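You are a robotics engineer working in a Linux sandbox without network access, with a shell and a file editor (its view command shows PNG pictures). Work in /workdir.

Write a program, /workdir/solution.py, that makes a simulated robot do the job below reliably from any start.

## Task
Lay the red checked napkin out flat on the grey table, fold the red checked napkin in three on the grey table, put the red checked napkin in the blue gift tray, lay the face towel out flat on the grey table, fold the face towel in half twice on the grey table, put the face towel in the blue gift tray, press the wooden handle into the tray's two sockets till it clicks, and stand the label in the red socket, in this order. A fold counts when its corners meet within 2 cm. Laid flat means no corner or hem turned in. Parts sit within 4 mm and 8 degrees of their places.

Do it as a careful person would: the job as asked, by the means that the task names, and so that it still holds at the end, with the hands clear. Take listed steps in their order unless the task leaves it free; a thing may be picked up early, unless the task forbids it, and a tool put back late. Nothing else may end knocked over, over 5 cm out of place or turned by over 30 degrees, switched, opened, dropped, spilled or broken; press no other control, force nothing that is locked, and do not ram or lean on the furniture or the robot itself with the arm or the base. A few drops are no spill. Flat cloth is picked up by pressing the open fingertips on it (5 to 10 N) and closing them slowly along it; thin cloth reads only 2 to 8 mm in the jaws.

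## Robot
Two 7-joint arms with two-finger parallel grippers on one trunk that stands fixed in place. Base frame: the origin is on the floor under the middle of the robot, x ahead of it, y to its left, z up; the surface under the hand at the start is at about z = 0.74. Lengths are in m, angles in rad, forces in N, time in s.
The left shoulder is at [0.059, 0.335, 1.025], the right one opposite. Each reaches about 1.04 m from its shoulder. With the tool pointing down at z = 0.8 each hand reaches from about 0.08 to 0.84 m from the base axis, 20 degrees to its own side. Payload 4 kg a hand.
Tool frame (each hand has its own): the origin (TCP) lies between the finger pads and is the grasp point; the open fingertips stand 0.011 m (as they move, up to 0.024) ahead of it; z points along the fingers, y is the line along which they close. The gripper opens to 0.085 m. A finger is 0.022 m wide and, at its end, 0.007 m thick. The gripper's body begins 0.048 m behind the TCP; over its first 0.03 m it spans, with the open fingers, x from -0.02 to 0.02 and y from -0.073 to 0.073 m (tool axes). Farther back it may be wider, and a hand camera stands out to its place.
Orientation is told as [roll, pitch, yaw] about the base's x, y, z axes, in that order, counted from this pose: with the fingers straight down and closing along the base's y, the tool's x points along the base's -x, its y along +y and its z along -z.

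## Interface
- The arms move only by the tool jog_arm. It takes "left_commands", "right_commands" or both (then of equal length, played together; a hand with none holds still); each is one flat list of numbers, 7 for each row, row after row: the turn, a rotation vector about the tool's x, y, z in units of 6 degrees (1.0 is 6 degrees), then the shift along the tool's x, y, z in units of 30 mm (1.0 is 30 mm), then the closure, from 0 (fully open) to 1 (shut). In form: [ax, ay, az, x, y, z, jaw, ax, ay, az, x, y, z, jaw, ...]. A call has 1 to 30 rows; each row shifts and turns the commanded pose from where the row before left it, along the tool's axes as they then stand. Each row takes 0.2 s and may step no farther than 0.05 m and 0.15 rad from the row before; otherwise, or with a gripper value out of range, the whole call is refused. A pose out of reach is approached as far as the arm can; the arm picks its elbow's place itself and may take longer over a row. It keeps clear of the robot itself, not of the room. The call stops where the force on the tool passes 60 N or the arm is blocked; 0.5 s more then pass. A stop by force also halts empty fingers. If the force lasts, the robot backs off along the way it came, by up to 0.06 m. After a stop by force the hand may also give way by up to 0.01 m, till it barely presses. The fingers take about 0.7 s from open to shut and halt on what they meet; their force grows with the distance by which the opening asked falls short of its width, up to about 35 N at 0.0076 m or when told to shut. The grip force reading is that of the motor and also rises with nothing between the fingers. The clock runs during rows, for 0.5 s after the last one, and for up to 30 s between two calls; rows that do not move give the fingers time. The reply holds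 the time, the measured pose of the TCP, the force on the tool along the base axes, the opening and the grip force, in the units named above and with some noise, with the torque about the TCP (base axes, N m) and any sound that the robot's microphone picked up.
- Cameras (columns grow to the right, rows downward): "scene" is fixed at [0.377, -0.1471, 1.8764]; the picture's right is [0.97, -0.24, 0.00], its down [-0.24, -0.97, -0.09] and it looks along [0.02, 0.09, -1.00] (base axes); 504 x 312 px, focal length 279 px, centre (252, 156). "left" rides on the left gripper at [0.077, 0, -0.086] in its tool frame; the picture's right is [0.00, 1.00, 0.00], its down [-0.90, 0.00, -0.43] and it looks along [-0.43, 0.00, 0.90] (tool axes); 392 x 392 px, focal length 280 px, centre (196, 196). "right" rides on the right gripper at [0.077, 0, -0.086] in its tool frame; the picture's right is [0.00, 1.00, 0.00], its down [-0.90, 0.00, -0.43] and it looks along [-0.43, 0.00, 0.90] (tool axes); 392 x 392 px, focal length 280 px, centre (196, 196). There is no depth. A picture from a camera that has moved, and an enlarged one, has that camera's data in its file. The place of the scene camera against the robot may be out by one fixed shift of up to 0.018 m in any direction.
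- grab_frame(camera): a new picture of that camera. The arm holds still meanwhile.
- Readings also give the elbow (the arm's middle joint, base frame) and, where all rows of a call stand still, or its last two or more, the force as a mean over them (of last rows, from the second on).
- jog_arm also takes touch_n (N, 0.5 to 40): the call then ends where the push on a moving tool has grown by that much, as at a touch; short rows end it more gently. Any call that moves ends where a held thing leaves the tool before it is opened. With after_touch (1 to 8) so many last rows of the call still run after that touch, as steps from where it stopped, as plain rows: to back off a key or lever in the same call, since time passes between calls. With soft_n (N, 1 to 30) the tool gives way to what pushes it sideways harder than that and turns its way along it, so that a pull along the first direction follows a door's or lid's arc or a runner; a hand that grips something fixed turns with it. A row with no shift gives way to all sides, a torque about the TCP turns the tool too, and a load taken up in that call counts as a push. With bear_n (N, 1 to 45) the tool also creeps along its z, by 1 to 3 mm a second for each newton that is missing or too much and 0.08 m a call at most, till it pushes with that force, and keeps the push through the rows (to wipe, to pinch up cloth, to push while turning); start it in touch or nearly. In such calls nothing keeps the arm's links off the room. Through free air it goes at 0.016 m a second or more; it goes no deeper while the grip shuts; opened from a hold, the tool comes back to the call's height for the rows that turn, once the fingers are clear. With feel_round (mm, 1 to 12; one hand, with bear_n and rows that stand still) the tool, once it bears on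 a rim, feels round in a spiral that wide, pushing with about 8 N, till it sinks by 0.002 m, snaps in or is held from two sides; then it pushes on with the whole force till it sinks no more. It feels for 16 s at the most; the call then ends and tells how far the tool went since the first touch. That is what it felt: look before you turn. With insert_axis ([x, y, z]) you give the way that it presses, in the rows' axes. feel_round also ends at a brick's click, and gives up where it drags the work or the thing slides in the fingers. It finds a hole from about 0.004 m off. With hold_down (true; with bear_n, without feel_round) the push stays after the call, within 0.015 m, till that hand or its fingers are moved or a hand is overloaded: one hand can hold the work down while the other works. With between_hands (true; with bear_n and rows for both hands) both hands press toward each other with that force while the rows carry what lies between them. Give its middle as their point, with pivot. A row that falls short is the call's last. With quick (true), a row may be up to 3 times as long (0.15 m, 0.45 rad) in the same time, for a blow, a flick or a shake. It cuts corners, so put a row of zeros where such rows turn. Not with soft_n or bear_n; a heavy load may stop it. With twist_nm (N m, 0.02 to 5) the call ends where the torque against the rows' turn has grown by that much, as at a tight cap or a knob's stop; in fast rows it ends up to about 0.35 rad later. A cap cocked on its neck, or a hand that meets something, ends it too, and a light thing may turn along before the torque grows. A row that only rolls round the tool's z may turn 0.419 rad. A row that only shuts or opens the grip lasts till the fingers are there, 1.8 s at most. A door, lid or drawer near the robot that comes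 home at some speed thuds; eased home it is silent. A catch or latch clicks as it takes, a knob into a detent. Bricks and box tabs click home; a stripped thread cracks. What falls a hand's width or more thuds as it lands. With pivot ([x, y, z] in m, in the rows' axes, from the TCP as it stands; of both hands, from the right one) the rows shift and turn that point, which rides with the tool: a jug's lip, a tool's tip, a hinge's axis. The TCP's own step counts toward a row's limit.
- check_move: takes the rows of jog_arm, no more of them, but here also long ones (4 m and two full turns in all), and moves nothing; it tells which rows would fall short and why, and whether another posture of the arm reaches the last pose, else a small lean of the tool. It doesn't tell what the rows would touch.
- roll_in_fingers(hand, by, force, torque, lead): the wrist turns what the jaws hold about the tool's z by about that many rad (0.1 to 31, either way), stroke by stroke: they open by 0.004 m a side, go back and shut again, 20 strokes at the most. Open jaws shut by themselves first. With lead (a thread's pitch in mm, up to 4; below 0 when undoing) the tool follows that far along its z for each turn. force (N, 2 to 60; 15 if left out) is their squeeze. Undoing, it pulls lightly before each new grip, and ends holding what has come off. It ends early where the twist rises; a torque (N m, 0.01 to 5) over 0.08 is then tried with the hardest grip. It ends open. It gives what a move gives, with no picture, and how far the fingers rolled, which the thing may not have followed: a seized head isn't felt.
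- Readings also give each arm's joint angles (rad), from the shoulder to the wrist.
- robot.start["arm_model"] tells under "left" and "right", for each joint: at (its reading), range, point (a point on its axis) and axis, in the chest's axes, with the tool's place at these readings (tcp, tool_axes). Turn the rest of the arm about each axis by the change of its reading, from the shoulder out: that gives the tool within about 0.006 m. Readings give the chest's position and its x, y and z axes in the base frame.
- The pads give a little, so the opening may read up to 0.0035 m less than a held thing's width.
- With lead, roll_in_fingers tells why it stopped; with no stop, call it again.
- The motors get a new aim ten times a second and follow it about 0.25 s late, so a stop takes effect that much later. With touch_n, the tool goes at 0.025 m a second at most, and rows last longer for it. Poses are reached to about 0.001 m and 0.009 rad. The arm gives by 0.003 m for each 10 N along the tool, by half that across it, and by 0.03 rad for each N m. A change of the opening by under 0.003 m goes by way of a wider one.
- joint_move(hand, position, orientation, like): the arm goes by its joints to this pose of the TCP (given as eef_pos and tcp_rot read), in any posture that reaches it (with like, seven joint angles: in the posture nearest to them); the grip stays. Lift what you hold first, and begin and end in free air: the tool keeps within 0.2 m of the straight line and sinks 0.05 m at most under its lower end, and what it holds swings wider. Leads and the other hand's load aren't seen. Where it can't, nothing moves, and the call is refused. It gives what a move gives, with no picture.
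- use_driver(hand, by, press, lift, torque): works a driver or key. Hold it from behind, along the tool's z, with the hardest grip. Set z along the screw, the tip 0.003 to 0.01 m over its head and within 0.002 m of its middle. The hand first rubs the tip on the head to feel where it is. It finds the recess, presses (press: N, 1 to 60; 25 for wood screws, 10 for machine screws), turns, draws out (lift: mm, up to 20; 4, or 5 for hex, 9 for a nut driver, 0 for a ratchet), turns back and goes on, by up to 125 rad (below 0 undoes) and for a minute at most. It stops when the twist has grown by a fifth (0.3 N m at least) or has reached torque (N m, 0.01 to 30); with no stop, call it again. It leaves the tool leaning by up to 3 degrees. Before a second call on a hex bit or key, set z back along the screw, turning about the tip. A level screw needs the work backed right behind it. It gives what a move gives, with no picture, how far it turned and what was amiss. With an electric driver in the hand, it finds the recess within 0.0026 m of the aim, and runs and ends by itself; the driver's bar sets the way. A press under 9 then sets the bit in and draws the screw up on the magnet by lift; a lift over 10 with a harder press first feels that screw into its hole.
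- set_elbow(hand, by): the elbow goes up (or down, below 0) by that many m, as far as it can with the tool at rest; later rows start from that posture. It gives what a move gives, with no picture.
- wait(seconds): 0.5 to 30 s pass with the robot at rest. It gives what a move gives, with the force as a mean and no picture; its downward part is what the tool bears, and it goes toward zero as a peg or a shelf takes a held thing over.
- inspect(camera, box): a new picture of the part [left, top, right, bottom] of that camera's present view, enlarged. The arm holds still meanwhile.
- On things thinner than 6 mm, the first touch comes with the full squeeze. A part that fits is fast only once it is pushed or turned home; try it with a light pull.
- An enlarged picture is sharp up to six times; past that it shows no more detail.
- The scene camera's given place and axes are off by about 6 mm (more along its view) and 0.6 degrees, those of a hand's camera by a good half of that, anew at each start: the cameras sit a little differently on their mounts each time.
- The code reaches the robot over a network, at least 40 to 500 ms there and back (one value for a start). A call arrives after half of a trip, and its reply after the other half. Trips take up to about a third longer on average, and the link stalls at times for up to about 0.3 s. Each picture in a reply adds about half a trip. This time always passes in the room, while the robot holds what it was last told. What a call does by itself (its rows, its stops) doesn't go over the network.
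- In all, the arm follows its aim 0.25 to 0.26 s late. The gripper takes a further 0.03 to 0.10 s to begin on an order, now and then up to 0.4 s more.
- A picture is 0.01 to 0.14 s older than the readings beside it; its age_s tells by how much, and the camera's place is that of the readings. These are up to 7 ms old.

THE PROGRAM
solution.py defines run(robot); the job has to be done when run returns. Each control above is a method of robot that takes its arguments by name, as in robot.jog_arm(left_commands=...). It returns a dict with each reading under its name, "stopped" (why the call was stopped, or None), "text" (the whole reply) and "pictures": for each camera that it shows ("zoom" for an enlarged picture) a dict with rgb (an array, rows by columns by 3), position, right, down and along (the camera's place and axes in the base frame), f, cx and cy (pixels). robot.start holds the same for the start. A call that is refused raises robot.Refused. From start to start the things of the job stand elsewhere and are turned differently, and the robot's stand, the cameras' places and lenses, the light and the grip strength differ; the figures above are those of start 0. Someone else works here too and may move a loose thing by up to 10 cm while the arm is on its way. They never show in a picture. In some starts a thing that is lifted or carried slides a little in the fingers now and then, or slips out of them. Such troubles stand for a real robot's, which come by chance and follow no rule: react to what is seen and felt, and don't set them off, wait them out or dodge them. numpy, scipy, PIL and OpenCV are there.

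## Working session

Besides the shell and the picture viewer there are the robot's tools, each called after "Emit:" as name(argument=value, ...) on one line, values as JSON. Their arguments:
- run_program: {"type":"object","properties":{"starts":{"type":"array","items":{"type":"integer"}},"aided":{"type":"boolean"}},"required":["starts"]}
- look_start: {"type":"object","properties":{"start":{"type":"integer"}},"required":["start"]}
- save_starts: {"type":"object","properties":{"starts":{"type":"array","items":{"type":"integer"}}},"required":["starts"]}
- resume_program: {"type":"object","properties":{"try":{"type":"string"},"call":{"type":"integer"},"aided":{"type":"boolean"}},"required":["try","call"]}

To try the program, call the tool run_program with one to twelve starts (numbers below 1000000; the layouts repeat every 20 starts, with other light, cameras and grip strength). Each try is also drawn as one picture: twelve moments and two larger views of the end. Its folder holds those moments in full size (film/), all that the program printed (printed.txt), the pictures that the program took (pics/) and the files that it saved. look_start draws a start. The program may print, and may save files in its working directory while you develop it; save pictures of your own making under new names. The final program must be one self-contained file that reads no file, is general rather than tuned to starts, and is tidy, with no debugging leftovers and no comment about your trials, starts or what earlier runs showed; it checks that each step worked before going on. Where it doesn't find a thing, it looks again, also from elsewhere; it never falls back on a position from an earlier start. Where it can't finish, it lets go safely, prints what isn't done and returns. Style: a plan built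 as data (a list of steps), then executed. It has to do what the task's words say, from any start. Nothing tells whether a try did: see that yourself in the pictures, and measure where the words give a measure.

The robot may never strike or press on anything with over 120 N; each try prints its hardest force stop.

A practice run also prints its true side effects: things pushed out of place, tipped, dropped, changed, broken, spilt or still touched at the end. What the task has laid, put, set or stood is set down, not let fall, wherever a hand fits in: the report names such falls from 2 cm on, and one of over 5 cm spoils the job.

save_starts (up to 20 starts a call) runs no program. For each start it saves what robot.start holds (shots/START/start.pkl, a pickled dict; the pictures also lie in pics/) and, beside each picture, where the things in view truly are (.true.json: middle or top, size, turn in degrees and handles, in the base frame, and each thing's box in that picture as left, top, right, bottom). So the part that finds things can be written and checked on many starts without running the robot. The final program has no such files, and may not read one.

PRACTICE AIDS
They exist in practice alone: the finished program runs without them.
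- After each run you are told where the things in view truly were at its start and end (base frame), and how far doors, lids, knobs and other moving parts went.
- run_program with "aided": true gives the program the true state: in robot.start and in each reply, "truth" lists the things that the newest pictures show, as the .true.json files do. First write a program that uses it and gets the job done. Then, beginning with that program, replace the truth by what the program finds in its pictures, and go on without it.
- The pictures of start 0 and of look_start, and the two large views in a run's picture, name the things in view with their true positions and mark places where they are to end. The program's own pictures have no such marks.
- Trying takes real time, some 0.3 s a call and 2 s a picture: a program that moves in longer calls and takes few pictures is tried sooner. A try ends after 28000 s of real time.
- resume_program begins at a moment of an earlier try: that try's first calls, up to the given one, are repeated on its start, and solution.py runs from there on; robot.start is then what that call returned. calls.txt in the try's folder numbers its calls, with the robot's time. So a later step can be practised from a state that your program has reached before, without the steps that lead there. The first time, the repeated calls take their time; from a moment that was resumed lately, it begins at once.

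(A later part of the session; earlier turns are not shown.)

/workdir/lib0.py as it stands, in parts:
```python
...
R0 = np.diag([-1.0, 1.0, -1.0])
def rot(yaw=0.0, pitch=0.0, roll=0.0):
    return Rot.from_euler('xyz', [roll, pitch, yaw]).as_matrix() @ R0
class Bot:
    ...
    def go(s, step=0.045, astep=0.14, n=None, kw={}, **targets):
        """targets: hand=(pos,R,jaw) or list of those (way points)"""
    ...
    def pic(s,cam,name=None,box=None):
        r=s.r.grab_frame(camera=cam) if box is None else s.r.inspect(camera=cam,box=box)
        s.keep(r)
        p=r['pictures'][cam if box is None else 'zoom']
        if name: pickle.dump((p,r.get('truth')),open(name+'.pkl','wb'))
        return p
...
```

```bash
cd /workdir; cat runs/003_start0/calls.txt; head -40 runs/003_start0/printed.txt; cat runs/003_start0/pics/009_zoom.json; cat > mont.py <<'EOF'
import sys,glob
from PIL import Image, ImageDraw
def mont(files,out,cols=4,size=None):
    ims=[Image.open(f).convert('RGB') for f in files]
    if size: ims=[im.resize((size,int(im.height*size/im.width)),Image.LANCZOS) for im in ims]
    w=max(i.width for i in ims);h=max(i.height for i in ims)
    cols=min(cols,len(ims))
    W=Image.new('RGB',(w*cols,h*((len(ims)+cols-1)//cols)))
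    for k,(f,im) in enumerate(zip(files,ims)):
        W.paste(im,((k%cols)*w,(k//cols)*h)); ImageDraw.Draw(W).text(((k%cols)*w+3,(k//cols)*h+3),'/'.join(f.split('/')[-1:]),fill=(255,0,255))
    W.save(out)
if __name__=='__main__':
    mont(sys.argv[4:],sys.argv[1],int(sys.argv[2]),int(sys.argv[3]))
EOF
python3 -c "
from PIL import Image
import glob
for f in sorted(glob.glob('runs/003_start0/pics/*.png')): print(f,Image.open(f).size)"
python3 mont.py tmp/m.png 4 480 $(ls runs/003_start0/pics/*.png | tail -12)
```

```text
1 2.2 s jog_arm
2 2.3 s grab_frame
3 2.4 s grab_frame
4 2.6 s inspect
5 5.2 s jog_arm
6 5.2 s grab_frame
7 5.4 s grab_frame
8 5.5 s inspect
9 7.6 s jog_arm
10 7.7 s grab_frame
11 7.8 s grab_frame
12 8.0 s inspect
13 13.8 s jog_arm
14 13.9 s grab_frame
15 19.0 s jog_arm
16 19.1 s grab_frame
17 19.3 s inspect
dict_keys(['stopped', 'text', 'time', 'left_eef_pos', 'left_tcp_rot', 'left_ft_force', 'left_wrist_torque', 'left_opening', 'left_grasp_force', 'left_joint angles', 'left_elbow', 'right_eef_pos', 'right_tcp_rot', 'right_ft_force', 'right_wrist_torque', 'right_opening', 'right_grasp_force', 'right_joint angles', 'right_elbow', 'chest position', 'chest axes', 'truth', 'pictures', 'arm_model'])
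time: 2.2
left_eef_pos: [0.4094, 0.2194, 0.9513]
left_tcp_rot: [0.0, 0.0, -0.001]
left_ft_force: [-0.3, -0.5, 0.3]
left_wrist_torque: [0.02, -0.02, 0.03]
left_opening: 0.0853
left_grasp_force: 0.0
left_joint angles: [-0.079, 0.288, -0.48, 1.888, 0.157, 1.004, 2.674]
left_elbow: [0.1767, 0.3451, 1.429]
right_eef_pos: [0.4001, -0.3974, 1.0005]
right_tcp_rot: [0.003, 0.0, 0.0]
right_ft_force: [0.1, 0.3, -0.4]
right_wrist_torque: [0.03, -0.01, 0.05]
right_opening: 0.0852
right_grasp_force: 0.1
right_joint angles: [-1.012, 0.278, -1.009, 1.833, 0.251, 1.171, 3.063]
right_elbow: [0.1121, -0.4285, 1.4323]
left joints allow a turn about the tool's z of: [1.571, -6.109]
right joints allow a turn about the tool's z of: [6.283, -1.047]
chest position: [0.0, -0.0001, 1.0249]
chest axes: [[1.0, -0.0001, 0.0], [0.0001, 1.0, 0.0], [0.0, 0.0, 1.0]] dict_keys(['stopped', 'text', 'time', 'left_eef_pos', 'left_tcp_rot', 'left_ft_force', 'left_wrist_torque', 'left_opening', 'left_grasp_force', 'left_joint angles', 'left_elbow', 'right_eef_pos', 'right_tcp_rot', 'right_ft_force', 'right_wrist_torque', 'right_opening', 'right_grasp_force', 'right_joint angles', 'right_elbow', "left joints allow a turn about the tool's z of", "right joints allow a turn about the tool's z of", 'chest position', 'chest axes', 'truth', 'pictures']) dict_keys([]) 2.596034526824951
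4.196460723876953
4.865886688232422
time: 5.2
left_eef_pos: [0.6384, 0.2225, 0.9694]
left_tcp_rot: [0.0, 0.0, 0.0]
left_ft_force: [0.8, 0.8, -1.1]
left_wrist_torque: [-0.01, 0.01, 0.02]
left_opening: 0.0853
left_grasp_force: 0.1
left_joint angles: [0.007, 0.763, -0.393, 1.025, 0.272, 1.4, 2.796]
left_elbow: [0.3463, 0.3331, 1.333]
right_eef_pos: [0.3597, -0.417, 0.8803]
right_tcp_rot: [0.0, 0.0, 0.0]
right_ft_force: [-0.7, 0.1, -0.2]
right_wrist_torque: [0.01, -0.02, 0.0]
right_opening: 0.0852
right_grasp_force: 0.1
right_joint angles: [-1.103, 0.504, -1.105, 2.154, 0.616, 0.845, 2.758]
{"position": [0.2829, -0.4175, 0.9659], "right": [-0.0001, 1.0, -0.0], "down": [0.9025, 0.0001, 0.4306], "along": [0.4306, 0.0001, -0.9025], "f": 845.5, "cx": 199.0, "cy": 440.2, "age_s": 0.033}runs/003_start0/pics/000_left.png (392, 392)
runs/003_start0/pics/000_right.png (392, 392)
runs/003_start0/pics/000_scene.png (504, 312)
runs/003_start0/pics/002_left.png (392, 392)
runs/003_start0/pics/003_right.png (392, 392)
runs/003_start0/pics/004_zoom.png (392, 392)
runs/003_start0/pics/007_left.png (392, 392)
runs/003_start0/pics/008_right.png (392, 392)
runs/003_start0/pics/009_zoom.png (392, 392)
runs/003_start0/pics/011_left.png (392, 392)
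runs/003_start0/pics/012_right.png (392, 392)
runs/003_start0/pics/013_zoom.png (392, 392)
runs/003_start0/pics/016_right.png (392, 392)
runs/003_start0/pics/019_scene.png (504, 312)
runs/003_start0/pics/020_zoom.png (504, 312)
```

View /workdir/tmp/m.png

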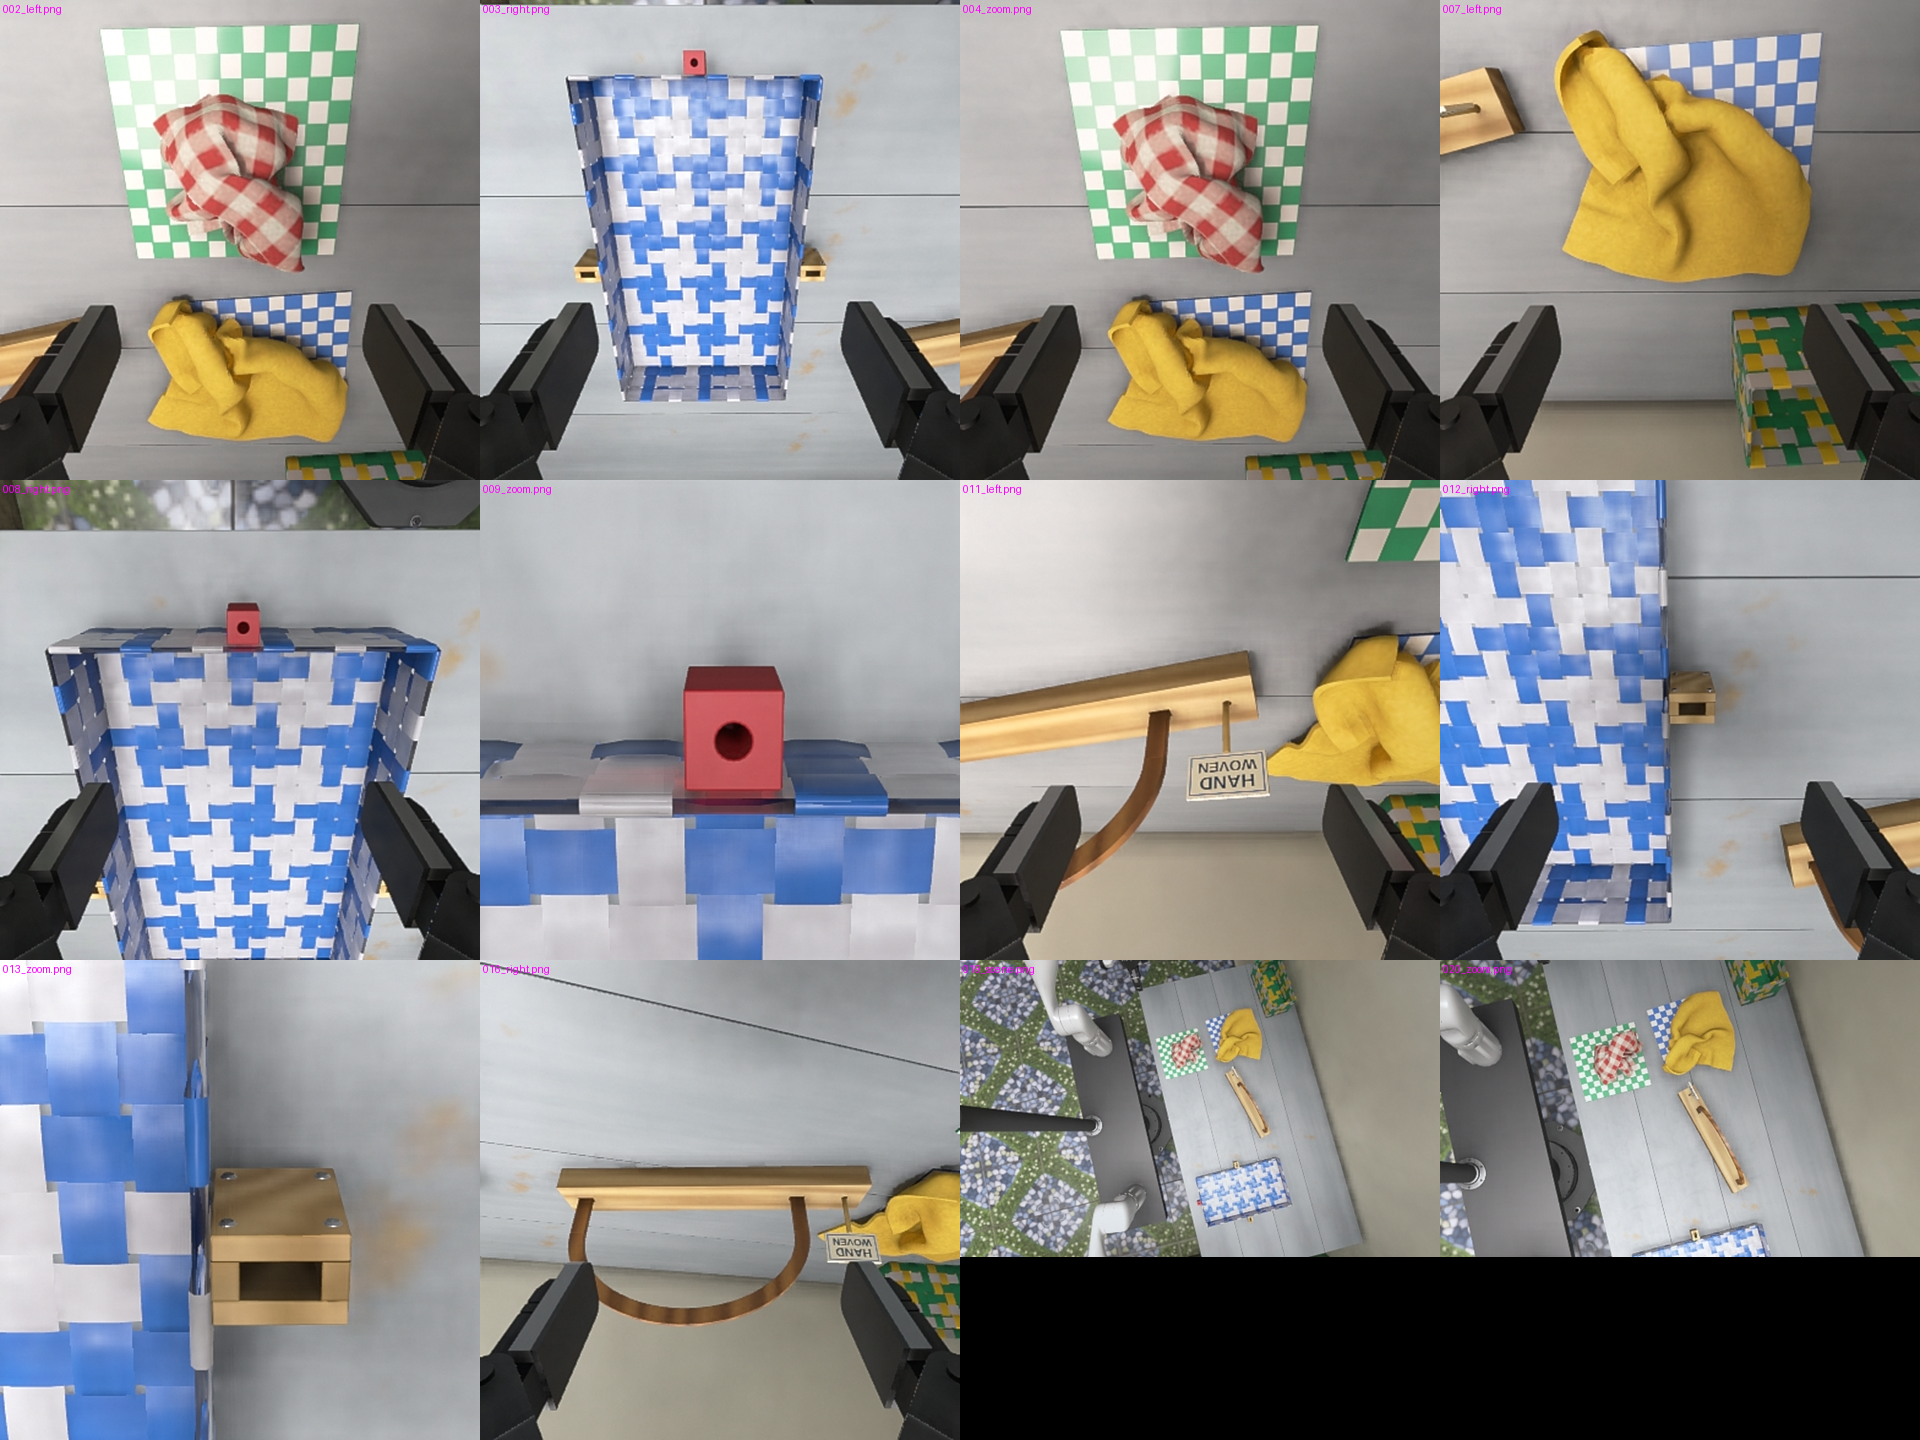

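View /workdir/runs/003_start0/film.png

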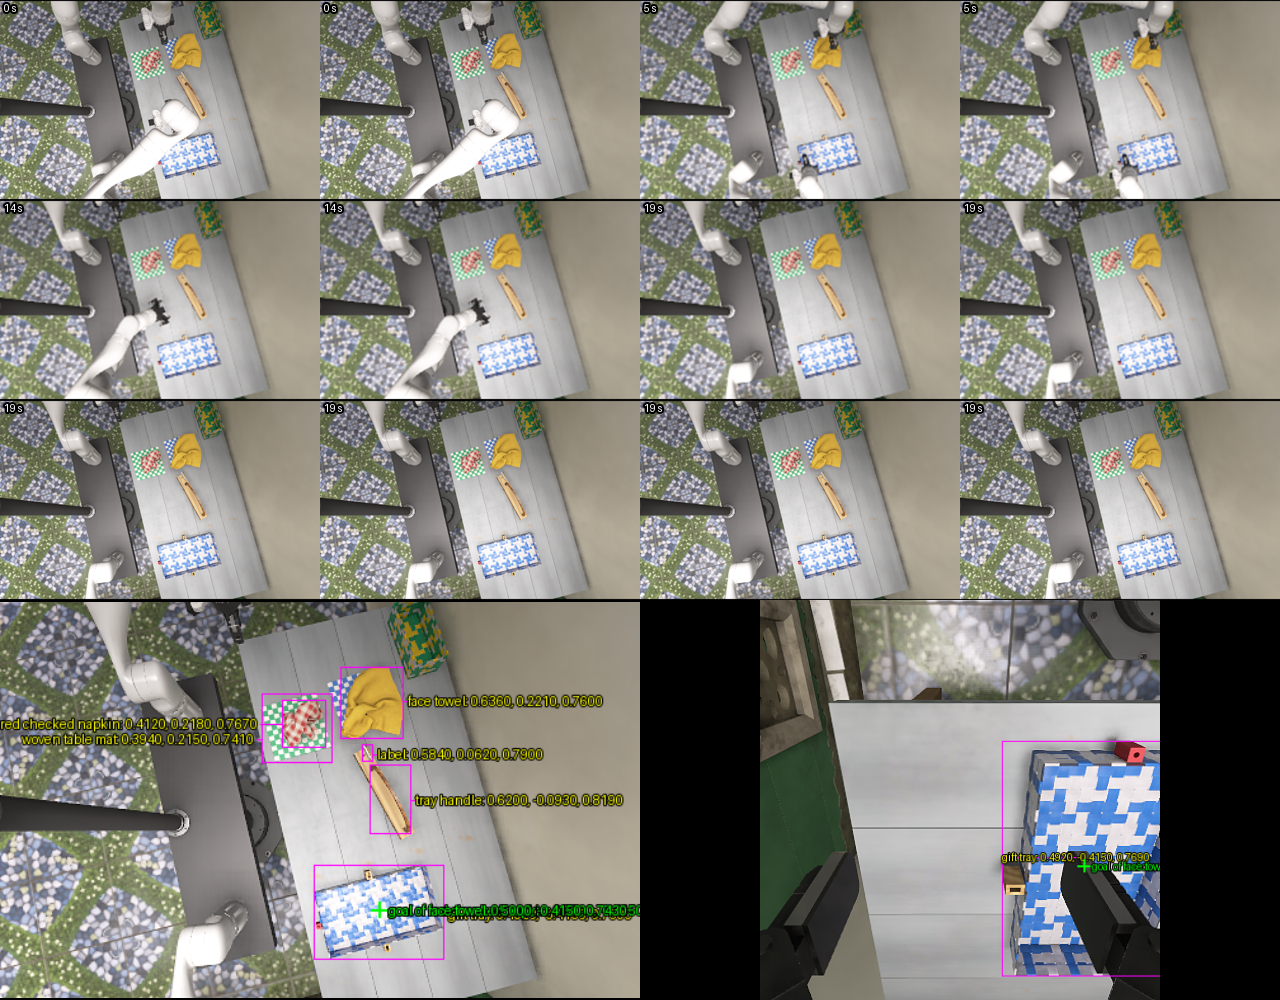

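```bash
cd /workdir; cat >> lib0.py <<'EOF'
def brief(r,h):
    return f"t={r['time']} {h} p={r[h+'_eef_pos']} rot={r[h+'_tcp_rot']} F={r[h+'_ft_force']} open={r[h+'_opening']} g={r[h+'_grasp_force']} stop={r['stopped']}"
def truth(r,name):
    t=r.get('truth') or []
    if isinstance(t,dict): t=t['things']
    return [x for x in t if x['name']==name]
CAM_P=np.array([0.077,0,-0.086]); CAM_A=np.array([-0.4306,0,0.9026]); CAM_D=np.array([-0.9026,0,-0.4306])
def look_pose(eye,target,down):
    """tool pose that puts the camera at eye, looking at target, picture down ~ down"""
    a=np.array(target,float)-eye; a/=np.linalg.norm(a)
    d=np.array(down,float); d-=a*(d@a); d/=np.linalg.norm(d)
    r=np.cross(d,a)
    R=np.column_stack([r,d,a])@np.column_stack([[0,1,0],CAM_D,CAM_A]).T
    R=Rot.from_matrix(R).as_matrix()
    return np.array(eye)-R@CAM_P,R
EOF
cat > body.py <<'EOF'
def run(robot):
    b=Bot(robot); t=time.time()
    def P(r,h='left'): print(round(time.time()-t,1),brief(r,h))
    P(b.go(left=([0.41,0.22,0.83],rot(0),0.3)))
    P(b.go(left=([0.41,0.22,0.765],rot(0),0.3),step=0.01,kw=dict(touch_n=4)))
    b.pic('left')
    P(b.go(left=(None,None,1.0),n=8))
    P(b.go(left=([0.41,0.22,1.15],rot(0),1),step=0.03))
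    P(b.go(left=([0.41,0.05,1.15],rot(0),1),step=0.03))
    p,R=look_pose(np.array([0.41,-0.37,1.0]),[0.41,0.05,1.0],[0,0,1])
    print(p,Rot.from_matrix(R@R0.T).as_euler('xyz'))
    P(b.go(right=(p,R,0)),'right')
    b.pic('right','a'); print(truth(b.last,'red checked napkin'))
    for k in range(3):
        P(b.go(left=(None,rot(-(k+1)*0.8),1)))
        b.pic('right','b%d'%k); print(truth(b.last,'red checked napkin'))
    print(b.last['text'])
EOF
cat lib0.py body.py > solution.py
```

```text
(no output)
```

Emit:
run_program(starts=[0], aided=true)

```text
start 0: the program ran to its end; ended at 24 s after 14 calls; force stops 0; side effects: gift napkin is still touched; picture: runs/004_start0/film.png
truly, at the start (base frame, m): red checked napkin middle [0.412, 0.218, 0.767]; grey table top [0.605, -0.1, 0.74], turned -90.0 degrees; blue gift tray top [0.5, -0.415, 0.743], turned -90.0 degrees; face towel middle [0.636, 0.221, 0.76]; label middle [0.584, 0.062, 0.79], turned -76.0 degrees; tray handle middle [0.62, -0.093, 0.819], turned -76.0 degrees; woven table mat middle [0.394, 0.215, 0.741], turned -89.0 degrees; woven table mat middle [0.631, 0.247, 0.741], turned -86.0 degrees; trimmings holder middle [0.617, -0.069, 0.752], turned -76.0 degrees; gift tray middle [0.492, -0.415, 0.769], turned -90.0 degrees
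truly, at the end (base frame, m): red checked napkin middle [0.411, 0.052, 1.115]; grey table top [0.605, -0.1, 0.74], turned -90.0 degrees; face towel middle [0.636, 0.221, 0.76]; label middle [0.584, 0.062, 0.79], turned -76.0 degrees; tray handle middle [0.62, -0.093, 0.819], turned -76.0 degrees; gift tray middle [0.492, -0.415, 0.769], turned -90.0 degrees; trimmings holder middle [0.617, -0.069, 0.752], turned -76.0 degrees; woven table mat middle [0.394, 0.215, 0.741], turned -89.0 degrees
3.7] open=0.0105 g=32.6 stop=None
55.4 t=12.9 left p=[0.4113, 0.218, 1.1427] rot=[0.005, 0.003, 0.0] F=[0.2, 0.2, -0.5] open=0.0059 g=18.2 stop=None
64.2 t=14.7 left p=[0.4067, 0.0484, 1.1505] rot=[0.004, 0.008, 0.002] F=[-0.5, 0.8, -0.3] open=0.0059 g=18.2 stop=None
[ 0.41       -0.25922591  1.03246693] [-5.55111512e-16 -1.12566346e+00  1.57079633e+00]
84.7 t=19.2 right p=[0.4111, -0.2508, 1.038] rot=[0.136, -1.052, 1.34] F=[0.2, 0.2, 0.1] open=0.0852 g=0.1 stop=None
[{'name': 'red checked napkin', 'centre': [0.405, 0.052, 1.119], 'corners': [[0.472, 0.023, 1.122], [0.436, 0.101, 1.079], [0.346, 0.051, 1.128], [0.375, 0.003, 1.09]], 'top_z': 1.163}]
96.6 t=21.2 left p=[0.4093, 0.0489, 1.1504] rot=[0.0, -0.009, -0.803] F=[-0.7, 0.3, 0.7] open=0.0059 g=17.1 stop=None
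[{'name': 'red checked napkin', 'centre': [0.41, 0.053, 1.117], 'corners': [[0.473, 0.051, 1.083], [0.381, 0.108, 1.129], [0.353, 0.051, 1.057], [0.435, -0.016, 1.121]], 'top_z': 1.162}]
110.7 t=23.1 left p=[0.4092, 0.0485, 1.1496] rot=[0.0, -0.003, -1.335] F=[-0.7, -0.3, 0.2] open=0.0055 g=34.5 stop=None
[{'name': 'red checked napkin', 'centre': [0.412, 0.052, 1.116], 'corners': [[0.467, 0.043, 1.069], [0.399, 0.117, 1.127], [0.362, 0.079, 1.056], [0.4, -0.021, 1.119]], 'top_z': 1.162}]
116.3 t=24.0 left p=[0.408, 0.0489, 1.1491] rot=[0.0, -0.004, -1.342] F=[0.5, -0.2, -0.2] open=0.0055 g=34.9 stop=None
[{'name': 'red checked napkin', 'centre': [0.411, 0.052, 1.115], 'corners': [[0.464, 0.031, 1.073], [0.398, 0.117, 1.127], [0.36, 0.079, 1.055], [0.399, -0.02, 1.118]], 'top_z': 1.161}]
time: 24.0
left_eef_pos: [0.408, 0.0489, 1.1491]
left_tcp_rot: [0.0, -0.004, -1.342]
left_ft_force: [0.5, -0.2, -0.2]
left_wrist_torque: [0.01, -0.01, 0.05]
left_opening: 0.0055
left_grasp_force: 34.9
left_joint angles: [0.063, 0.845, -1.82, 1.108, 0.956, 2.047, 3.061]
left_elbow: [0.3703, 0.3238, 1.3104]
left hand out of reach, approached as far as the arm can: row 1 (row 1: joint 6, 7 at its end (1 is at the shoulder); short by 0.001 m and 0.122 rad)
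right_eef_pos: [0.4107, -0.2509, 1.0382]
right_tcp_rot: [0.136, -1.051, 1.342]
right_ft_force: [-0.2, -1.0, -0.4]
right_wrist_torque: [0.0, 0.0, -0.02]
right_opening: 0.0852
right_grasp_force: 0.2
right_joint angles: [-0.517, 1.932, -3.06, 1.97, 1.155, 2.0, 3.06]
right_elbow: [0.3934, -0.5424, 0.8762]
left joints allow a turn about the tool's z of: [0.0, -6.283]
chest position: [0.0, -0.0001, 1.0249]
chest axes: [[1.0, 0.0, 0.0], [0.0, 1.0, 0.0], [0.0, 0.0, 1.0]]
```

```bash
cd /workdir; d=$(ls -d runs/* | tail -1); cat $d/printed.txt | head -24; python3 mont.py tmp/m.png 3 0 $(ls $d/pics/*.png | tail -n +4) $d/film/11*
```

```text
1.9 t=1.9 left p=[0.4086, 0.2196, 0.8323] rot=[0.0, 0.0, 0.0] F=[-0.1, -0.5, 0.4] open=0.0591 g=0.0 stop=None
stopped stopped in row 7 (left hand): the force on the tool changed by as much as was asked; the commanded pose now lies on the row's line, as far along as the tool got
14.7 t=5.4 left p=[0.4116, 0.2218, 0.7663] rot=[0.0, 0.0, -0.001] F=[1.2, -0.3, 2.1] open=0.0597 g=0.3 stop=stopped in row 7 (left hand): the force on the tool changed by as much as was asked; the commanded pose now lies on the row's line, as far along as the tool got
38.4 t=9.7 left p=[0.413, 0.222, 0.772] rot=[-0.005, -0.006, 0.0] F=[-0.2, 0.5, 13.7] open=0.0105 g=32.6 stop=None
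55.4 t=12.9 left p=[0.4113, 0.218, 1.1427] rot=[0.005, 0.003, 0.0] F=[0.2, 0.2, -0.5] open=0.0059 g=18.2 stop=None
64.2 t=14.7 left p=[0.4067, 0.0484, 1.1505] rot=[0.004, 0.008, 0.002] F=[-0.5, 0.8, -0.3] open=0.0059 g=18.2 stop=None
[ 0.41       -0.25922591  1.03246693] [-5.55111512e-16 -1.12566346e+00  1.57079633e+00]
84.7 t=19.2 right p=[0.4111, -0.2508, 1.038] rot=[0.136, -1.052, 1.34] F=[0.2, 0.2, 0.1] open=0.0852 g=0.1 stop=None
[{'name': 'red checked napkin', 'centre': [0.405, 0.052, 1.119], 'corners': [[0.472, 0.023, 1.122], [0.436, 0.101, 1.079], [0.346, 0.051, 1.128], [0.375, 0.003, 1.09]], 'top_z': 1.163}]
96.6 t=21.2 left p=[0.4093, 0.0489, 1.1504] rot=[0.0, -0.009, -0.803] F=[-0.7, 0.3, 0.7] open=0.0059 g=17.1 stop=None
[{'name': 'red checked napkin', 'centre': [0.41, 0.053, 1.117], 'corners': [[0.473, 0.051, 1.083], [0.381, 0.108, 1.129], [0.353, 0.051, 1.057], [0.435, -0.016, 1.121]], 'top_z': 1.162}]
110.7 t=23.1 left p=[0.4092, 0.0485, 1.1496] rot=[0.0, -0.003, -1.335] F=[-0.7, -0.3, 0.2] open=0.0055 g=34.5 stop=None
[{'name': 'red checked napkin', 'centre': [0.412, 0.052, 1.116], 'corners': [[0.467, 0.043, 1.069], [0.399, 0.117, 1.127], [0.362, 0.079, 1.056], [0.4, -0.021, 1.119]], 'top_z': 1.162}]
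116.3 t=24.0 left p=[0.408, 0.0489, 1.1491] rot=[0.0, -0.004, -1.342] F=[0.5, -0.2, -0.2] open=0.0055 g=34.9 stop=None
[{'name': 'red checked napkin', 'centre': [0.411, 0.052, 1.115], 'corners': [[0.464, 0.031, 1.073], [0.398, 0.117, 1.127], [0.36, 0.079, 1.055], [0.399, -0.02, 1.118]], 'top_z': 1.161}]
time: 24.0
left_eef_pos: [0.408, 0.0489, 1.1491]
left_tcp_rot: [0.0, -0.004, -1.342]
left_ft_force: [0.5, -0.2, -0.2]
left_wrist_torque: [0.01, -0.01, 0.05]
left_opening: 0.0055
left_grasp_force: 34.9
left_joint angles: [0.063, 0.845, -1.82, 1.108, 0.956, 2.047, 3.061]
left_elbow: [0.3703, 0.3238, 1.3104]
```

View /workdir/tmp/m.png

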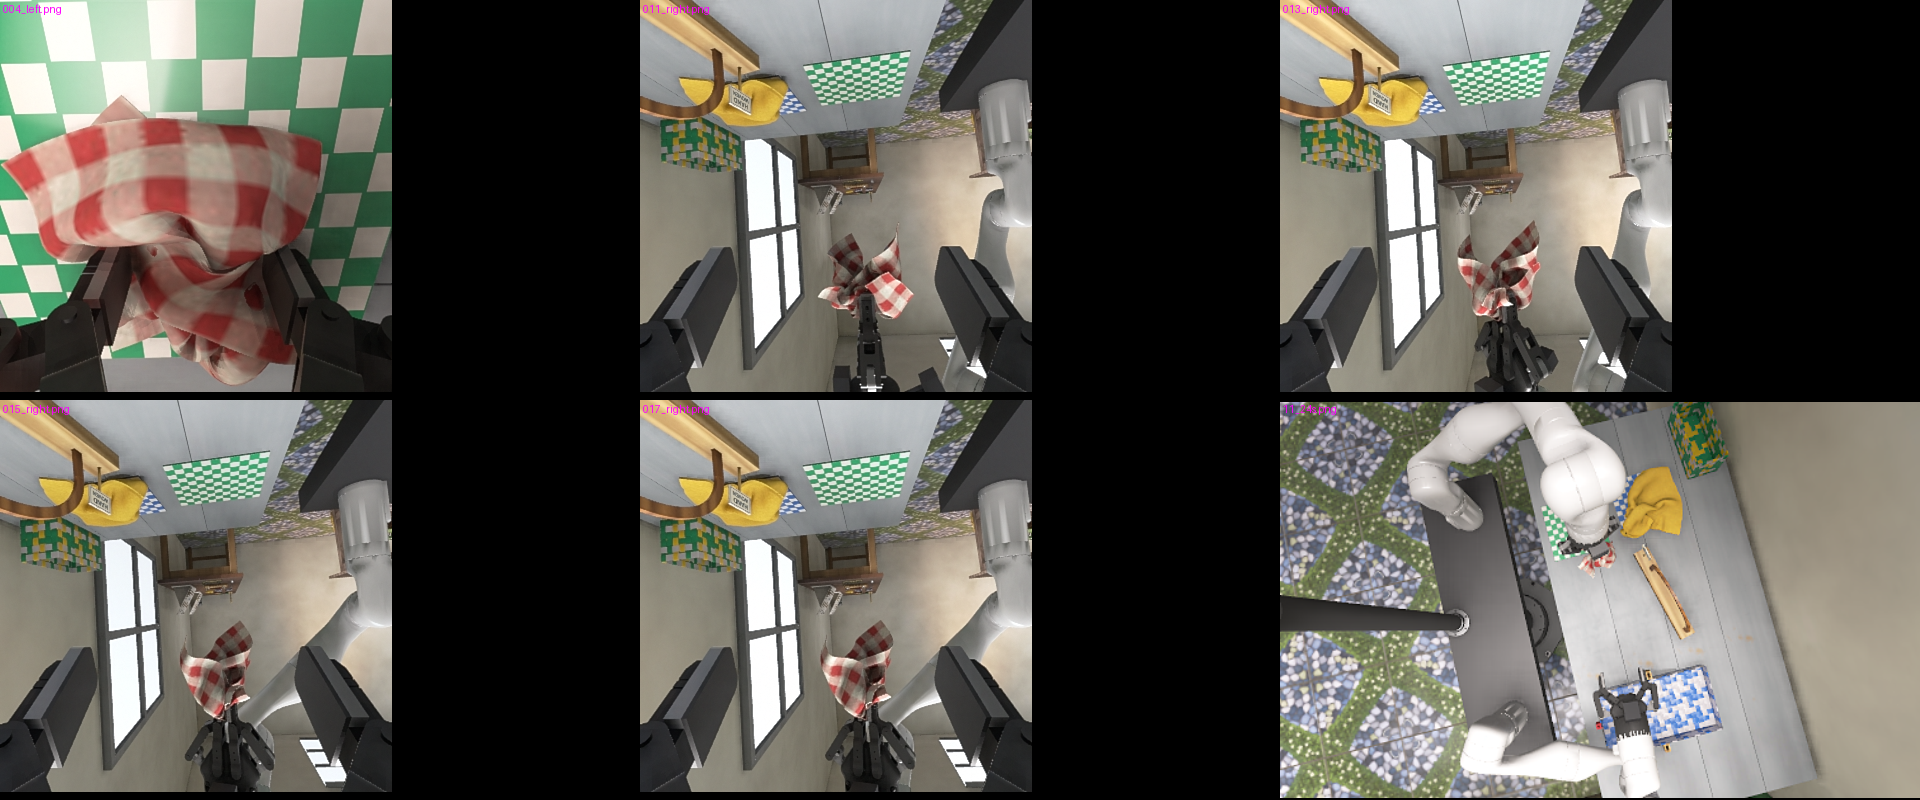

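```bash
cd /workdir; cat >> lib0.py <<'EOF'
class Kin:
    def __init__(s,start,h):
        m=start['arm_model'][h]; s.h=h
        s.at=np.array(m['at']); s.rng=np.array(m['range'])
        C=np.array(start['chest axes']).T; c=np.array(start['chest position'])
        s.pt=np.array(m['point'])@C.T+c; s.ax=np.array(m['axis'])@C.T
        s.ax/=np.linalg.norm(s.ax,axis=1)[:,None]
        s.tcp=C@np.array(m['tcp'])+c; s.Rt=C@np.array(m['tool_axes']).T
    def fk(s,q):
        R=np.eye(3); t=np.zeros(3); P=[];A=[]
        Rs=Rot.from_rotvec(s.ax*(np.asarray(q)-s.at)[:,None]).as_matrix()
        for i in range(7):
            P.append(R@s.pt[i]+t); A.append(R@s.ax[i])
            t=t+R@(s.pt[i]-Rs[i]@s.pt[i]); R=R@Rs[i]
        return R@s.tcp+t,R@s.Rt,np.array(P),np.array(A)
    def ik(s,p,R,q0,it=60):
        q=np.array(q0,float)
        for _ in range(it):
            pp,RR,P,A=s.fk(q)
            e=np.r_[p-pp,0.3*Rot.from_matrix(R@RR.T).as_rotvec()]
            if np.linalg.norm(e)<2e-4: return q
            J=np.vstack([np.cross(A,pp-P).T,0.3*A.T])
            dq=J.T@np.linalg.solve(J@J.T+1e-4*np.eye(6),e)
            q=np.clip(q+dq*min(1,0.4/np.abs(dq).max()),s.rng[:,0],s.rng[:,1])
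        return None
    def family(s,p,R,n=60,seed=0):
        rs=np.random.RandomState(seed); out=[]
        for _ in range(n):
            q0=s.at+rs.uniform(-1,1,7)*[1.5,.5,1.5,.5,1.5,.5,0]; q0[6]=rs.uniform(-3,3); q0[1]=abs(q0[1])
            q=s.ik(np.array(p),R,q0)
            if q is not None and q[1]>0 and q[5]>-0.5: out.append(q)
        return out
    def margin(s,q): return np.minimum(q-s.rng[:,0],s.rng[:,1]-q).min()
EOF
cat > t1.py <<'EOF'
from lib0 import *
np.set_printoptions(precision=2,suppress=True,linewidth=150)
st=pickle.load(open('shots/0/start.pkl','rb'))
K={h:Kin(st,h) for h in('left','right')}
print(K['right'].fk([-0.517, 1.932, -3.06, 1.97, 1.155, 2.0, 3.06])[0])
def show(h,p,R):
    f=K[h].family(p,R,40)
    print(h,p,Rot.from_matrix(R@R0.T).as_euler('xyz'),len(f))
    f.sort(key=lambda q:-K[h].margin(q))
    for q in f[:3]: print('    ',q,round(K[h].margin(q),2),'elbow',K[h].fk(q)[2][3],'wrist',K[h].fk(q)[2][5])
for p in ([0.42,0.0,1.25],[0.42,0.1,1.2],[0.5,0.1,1.15],[0.35,0,0.76],[0.3,-0.25,0.76],[0.75,0.1,0.76]):
    show('left',p,rot(0))
for p in ([0.42,0.0,1.3],[0.5,0.0,1.3],[0.5,0,1.0]):
    show('left',p,rot(np.pi/2,np.pi/2))
    show('left',p,rot(np.pi/2+0.7,np.pi/2))
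    show('left',p,rot(np.pi/2+0.7,np.pi/4))
for p in ([0.42,-0.25,1.0],[0.42,0.0,0.95],[0.3,-0.15,1.0]):
    show('right',p,rot(-np.pi/2,np.pi/2))
    show('right',p,rot(-np.pi/2-0.7,np.pi/2))
EOF
python3 t1.py
```

```text
[ 0.41 -0.25  1.04]
left [0.42, 0.0, 1.25] [0. 0. 0.] 0
left [0.42, 0.1, 1.2] [0. 0. 0.] 16
     [ 0.49  0.3  -0.12  1.    0.04  1.84  2.54] 0.21 elbow [0.17 0.28 1.43] wrist [0.42 0.1  1.51]
     [ 0.64  0.3   0.12  1.01 -0.04  1.84  2.61] 0.2 elbow [0.16 0.26 1.43] wrist [0.42 0.1  1.51]
     [ 0.38  0.32 -0.3   1.    0.1   1.84  2.5 ] 0.2 elbow [0.18 0.29 1.43] wrist [0.42 0.1  1.51]
left [0.5, 0.1, 1.15] [0. 0. 0.] 17
     [ 0.46  0.46 -0.03  0.92  0.01  1.76  2.65] 0.29 elbow [0.23 0.25 1.4 ] wrist [0.5  0.1  1.46]
     [ 0.56  0.46  0.16  0.93 -0.07  1.76  2.71] 0.28 elbow [0.22 0.23 1.4 ] wrist [0.5  0.1  1.46]
     [ 0.32  0.48 -0.31  0.92  0.15  1.76  2.57] 0.28 elbow [0.24 0.27 1.4 ] wrist [0.5  0.1  1.46]
left [0.35, 0, 0.76] [0. 0. 0.] 21
     [ 0.16  1.19 -1.25  1.85  1.27  1.17  1.25] 0.68 elbow [0.45 0.28 1.19] wrist [0.35 0.   1.07]
     [ 0.21  1.07 -1.08  1.86  1.16  1.01  1.32] 0.67 elbow [0.42 0.26 1.23] wrist [0.35 0.   1.07]
     [ 0.23  1.04 -1.04  1.86  1.12  0.97  1.34] 0.67 elbow [0.41 0.26 1.24] wrist [0.35 0.   1.07]
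left [0.3, -0.25, 0.76] [0. 0. 0.] 17
     [ 1.13  1.04 -0.1   1.1   0.1   1.01  1.9 ] 1.04 elbow [0.22 0.   1.24] wrist [ 0.3  -0.25  1.07]
     [ 1.22  1.04  0.09  1.1  -0.09  1.    2.02] 1.03 elbow [ 0.19 -0.01  1.24] wrist [ 0.3  -0.25  1.07]
     [ 1.08  1.05 -0.21  1.09  0.21  1.01  1.84] 1.03 elbow [0.24 0.01 1.23] wrist [ 0.3  -0.25  1.07]
left [0.75, 0.1, 0.76] [0. 0. 0.] 17
     [ 0.32  1.39 -0.03  0.27  0.03  1.48  2.82] 0.24 elbow [0.46 0.21 1.1 ] wrist [0.75 0.1  1.07]
     [ 0.3   1.4  -0.2   0.27  0.2   1.48  2.79] 0.23 elbow [0.46 0.21 1.1 ] wrist [0.75 0.1  1.07]
     [ 0.32  1.39 -0.    0.27  0.    1.48  2.82] 0.23 elbow [0.45 0.2  1.1 ] wrist [0.75 0.1  1.07]
left [0.42, 0.0, 1.3] [-1.57  1.57  0.  ] 24
     [-0.87  0.82 -1.71  1.81 -0.86  0.61  1.69] 0.72 elbow [0.25 0.57 1.32] wrist [0.42 0.31 1.3 ]
     [-0.84  0.92 -1.8   1.81 -0.63  0.51  1.51] 0.72 elbow [0.27 0.59 1.28] wrist [0.42 0.31 1.3 ]
     [-0.84  0.44 -1.24  1.81 -1.33  1.07  1.98] 0.72 elbow [0.17 0.47 1.41] wrist [0.42 0.31 1.3 ]
left [0.42, 0.0, 1.3] [-2.27  1.57  0.  ] 5
     [-0.98  0.63 -2.18  2.23  2.43  0.6  -1.97] 0.3 elbow [0.18 0.54 1.37] wrist [0.22 0.24 1.3 ]
     [-0.92  0.68 -2.19  2.23  2.37  0.66 -1.89] 0.3 elbow [0.2  0.55 1.36] wrist [0.22 0.24 1.3 ]
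     [-1.09  0.56 -2.18  2.23  2.57  0.52 -2.16] 0.3 elbow [0.15 0.53 1.38] wrist [0.22 0.24 1.3 ]
left [0.42, 0.0, 1.3] [0.   0.79 2.27] 6
     [-1.19  0.15 -2.    1.39  0.06  1.03  0.1 ] 1.01 elbow [0.07 0.39 1.44] wrist [0.28 0.17 1.52]
     [-0.99  0.22 -1.94  1.38  0.24  1.05 -0.03] 1.0 elbow [0.1  0.41 1.44] wrist [0.28 0.17 1.52]
     [-0.47  0.59 -2.12  1.39  0.98  1.36 -0.55] 0.69 elbow [0.26 0.45 1.38] wrist [0.28 0.17 1.52]
left [0.5, 0.0, 1.3] [-1.57  1.57  0.  ] 25
     [-0.71  0.88 -1.56  1.57 -0.7   0.72  1.59] 0.96 elbow [0.29 0.55 1.3 ] wrist [0.5  0.31 1.3 ]
     [-0.69  1.02 -1.74  1.57 -0.35  0.62  1.32] 0.96 elbow [0.33 0.57 1.25] wrist [0.5  0.31 1.3 ]
     [-0.68  0.68 -1.27  1.57 -1.05  0.93  1.81] 0.96 elbow [0.26 0.5  1.35] wrist [0.5  0.31 1.3 ]
left [0.5, 0.0, 1.3] [-2.27  1.57  0.  ] 5
     [-1.07  0.37 -1.77  2.07  0.39 -0.4   0.  ] 0.46 elbow [0.12 0.46 1.42] wrist [0.3  0.24 1.3 ]
     [-0.82  0.73 -1.94  2.08  2.53  0.5  -1.89] 0.46 elbow [0.24 0.54 1.34] wrist [0.3  0.24 1.3 ]
     [-0.85  0.69 -1.92  2.08  2.61  0.46 -2.  ] 0.45 elbow [0.22 0.54 1.35] wrist [0.3  0.24 1.3 ]
left [0.5, 0.0, 1.3] [0.   0.79 2.27] 33
     [-0.39  0.21 -1.15  1.22  0.06  1.05  0.18] 0.99 elbow [0.13 0.37 1.44] wrist [0.36 0.17 1.52]
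     [-0.4   0.22 -1.19  1.22  0.08  1.05  0.17] 0.99 elbow [0.13 0.37 1.44] wrist [0.36 0.17 1.52]
     [-0.27  0.16 -0.95  1.23 -0.05  1.05  0.26] 0.99 elbow [0.12 0.35 1.44] wrist [0.36 0.17 1.52]
left [0.5, 0, 1.0] [-1.57  1.57  0.  ] 23
     [-0.67  1.57 -1.45  1.86 -0.25  0.4   1.88] 0.63 elbow [0.38 0.6  1.03] wrist [0.5  0.31 1.  ]
     [-0.67  1.61 -1.49  1.86 -0.1   0.39  1.75] 0.59 elbow [0.38 0.6  1.01] wrist [0.5  0.31 1.  ]
     [-0.61  1.31 -1.14  1.86 -0.96  0.62  2.48] 0.57 elbow [0.39 0.57 1.14] wrist [0.5  0.31 1.  ]
left [0.5, 0, 1.0] [-2.27  1.57  0.  ] 19
     [-0.3   1.17 -0.97  2.46 -2.72  1.31 -2.28] 0.07 elbow [0.43 0.45 1.19] wrist [0.3  0.24 1.  ]
     [-0.19  1.05 -0.79  2.46 -2.67  1.4  -2.48] 0.07 elbow [0.41 0.41 1.24] wrist [0.3  0.24 1.  ]
     [-0.09  0.97 -0.63  2.46 -2.65  1.47 -2.62] 0.07 elbow [0.4  0.37 1.27] wrist [0.3  0.24 1.  ]
left [0.5, 0, 1.0] [0.   0.79 2.27] 33
     [-0.42  0.87 -1.58  2.02  1.6   0.74 -1.02] 0.51 elbow [0.35 0.47 1.3 ] wrist [0.36 0.17 1.22]
     [-0.42  0.74 -1.45  2.02  1.53  0.56 -1.01] 0.51 elbow [0.31 0.45 1.34] wrist [0.36 0.17 1.22]
     [-0.32  0.5  -1.12  2.03  1.26  0.24 -0.84] 0.5 elbow [0.24 0.4  1.4 ] wrist [0.36 0.17 1.22]
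right [0.42, -0.25, 1.0] [1.57 1.57 0.  ] 22
     [-1.3   1.56 -1.43  1.9  -0.06  0.97  1.73] 0.63 elbow [ 0.16 -0.74  1.04] wrist [ 0.42 -0.56  1.  ]
     [-1.28  1.48 -1.35  1.9  -0.18  0.98  1.86] 0.63 elbow [ 0.17 -0.73  1.07] wrist [ 0.42 -0.56  1.  ]
     [-1.19  1.22 -1.03  1.91 -0.54  1.12  2.26] 0.62 elbow [ 0.2  -0.7   1.17] wrist [ 0.42 -0.56  1.  ]
right [0.42, -0.25, 1.0] [2.27 1.57 0.  ] 0
right [0.42, 0.0, 0.95] [1.57 1.57 0.  ] 11
     [-0.74  1.77 -1.43  2.1   0.14  0.19  1.67] 0.43 elbow [ 0.36 -0.62  0.95] wrist [ 0.42 -0.31  0.95]
     [-0.74  1.77 -1.44  2.1   0.18  0.2   1.63] 0.43 elbow [ 0.36 -0.62  0.95] wrist [ 0.42 -0.31  0.95]
     [-0.74  1.72 -1.39  2.1  -0.19  0.2   1.99] 0.43 elbow [ 0.36 -0.62  0.97] wrist [ 0.42 -0.31  0.95]
right [0.42, 0.0, 0.95] [2.27 1.57 0.  ] 0
right [0.3, -0.15, 1.0] [1.57 1.57 0.  ] 20
     [-1.3   1.85 -1.64  2.41  0.57  0.55  1.08] 0.12 elbow [ 0.16 -0.73  0.92] wrist [ 0.3  -0.46  1.  ]
     [-1.31  1.58 -1.4   2.41 -0.07  0.47  1.8 ] 0.12 elbow [ 0.16 -0.74  1.03] wrist [ 0.3  -0.46  1.  ]
     [-1.3   1.53 -1.35  2.41 -0.21  0.49  1.96] 0.12 elbow [ 0.16 -0.74  1.05] wrist [ 0.3  -0.46  1.  ]
right [0.3, -0.15, 1.0] [2.27 1.57 0.  ] 0<sys>:0: UserWarning: Gimbal lock detected. Setting third angle to zero since it is not possible to uniquely determine all angles.
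```

```bash
cd /workdir; python3 - <<'EOF'
import pickle
d={}
for i in range(20):
    s=pickle.load(open(f'shots/{i}/start.pkl','rb')); d[i]=[round(x,3) for x in s['left_eef_pos']+s['right_eef_pos']]
open('lib0.py','a').write(f'''
LAYOUTS={d}
def which(robot):
    v=np.array(robot.start['left_eef_pos']+robot.start['right_eef_pos'])
    return min(LAYOUTS,key=lambda i:np.linalg.norm(v-LAYOUTS[i]))
def jawfor(w): return float(np.clip(1-w/0.0853,0,1))
''')
EOF
cat > body.py <<'EOF'
def run(robot):
    b=Bot(robot); t=time.time(); k=which(robot); print('wall',t)
    def P(r,h='left'): print(round(time.time()-t,1),brief(r,h))
    def pinch(h,xy,yaw,w,z0=0.79,force=7):
        j=jawfor(w)
        P(b.go(**{h:[([xy[0],xy[1],0.92],rot(yaw),j),([xy[0],xy[1],z0],rot(yaw),j)]}),h)
        P(b.go(**{h:([xy[0],xy[1],0.75],rot(yaw),j)},step=0.01,kw=dict(touch_n=2)),h)
        b.pic(h)
        P(b.go(**{h:[(None,None,j),(None,None,j)]},n=1,kw=dict(bear_n=force)),h)
        P(b.go(**{h:(None,None,1.0)},n=5,kw=dict(bear_n=force)),h)
        b.pic(h)
    if k==0:
        name='face towel'; pinch('left',[0.703,0.126],0.6,0.04,0.775)
        P(b.go(left=[([0.66,0.2,1.0],None,1),([0.55,0.2,1.22],rot(0.6,-0.3),1),([0.4,0.0,1.25],rot(np.pi/2,0.6),1)],step=0.03))
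    else:
        name='red checked napkin'
        c=truth(robot.start,name)[0]['corners']; c=np.array(c)
        if k==1: pinch('left',[0.41,0.21],0.6,0.025,0.83,3)
        else:
            c=c[np.argmin(c[:,0]-c[:,1])]; d=np.array([0.41,0.22])-c[:2]; d/=np.linalg.norm(d)
            pinch('left',c[:2]+0.015*d,np.arctan2(d[1],d[0])+np.pi/2,0.04,0.81)
        P(b.go(left=[([0.41,0.2,1.1],None,1),([0.4,0.0,1.2],rot(np.pi/2,0.6),1)],step=0.03))
    p,R=look_pose(np.array([0.45,-0.45,1.1]),[0.40,0.0,1.02],[0,0,-1])
    P(b.go(right=(p,R,0)),'right')
    b.pic('right','a'); print(truth(b.last,name))
    b.pic('right','a2',[100,60,300,320])
    b.pic('scene','a3')
    P(b.go(right=([0.35,-0.5,1.05],rot(-1.0,0.4),0),left=([0.4,-0.2,1.2 if k==0 else 1.05],rot(np.pi/2,0.6),1)))
    if k==0: P(b.go(left=[([0.4,-0.2,1.15],None,1),([0.4,0.15,0.80],None,1)],step=0.025))
    else: P(b.go(left=[([0.4,-0.2,1.0],None,1),([0.4,0.05,0.77],None,1),([0.4,0.1,0.77],None,1)],step=0.025))
    P(b.go(left=(None,None,0.4)))
    P(b.go(left=([0.4,0.3,1.0],None,0.4)))
    p,R=look_pose(np.array([0.40,-0.05,1.2]),[0.40,-0.05,0.74],[0,1,0])
    print(p,R)
    P(b.go(right=([0.40,-0.05,1.05],rot(-0.2,0),0)),'right')
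    b.pic('right','c'); print(truth(b.last,name))
    b.pic('scene','c2')
    print('wall',time.time())
EOF
cat lib0.py body.py > solution.py
```

```text
(no output)
```

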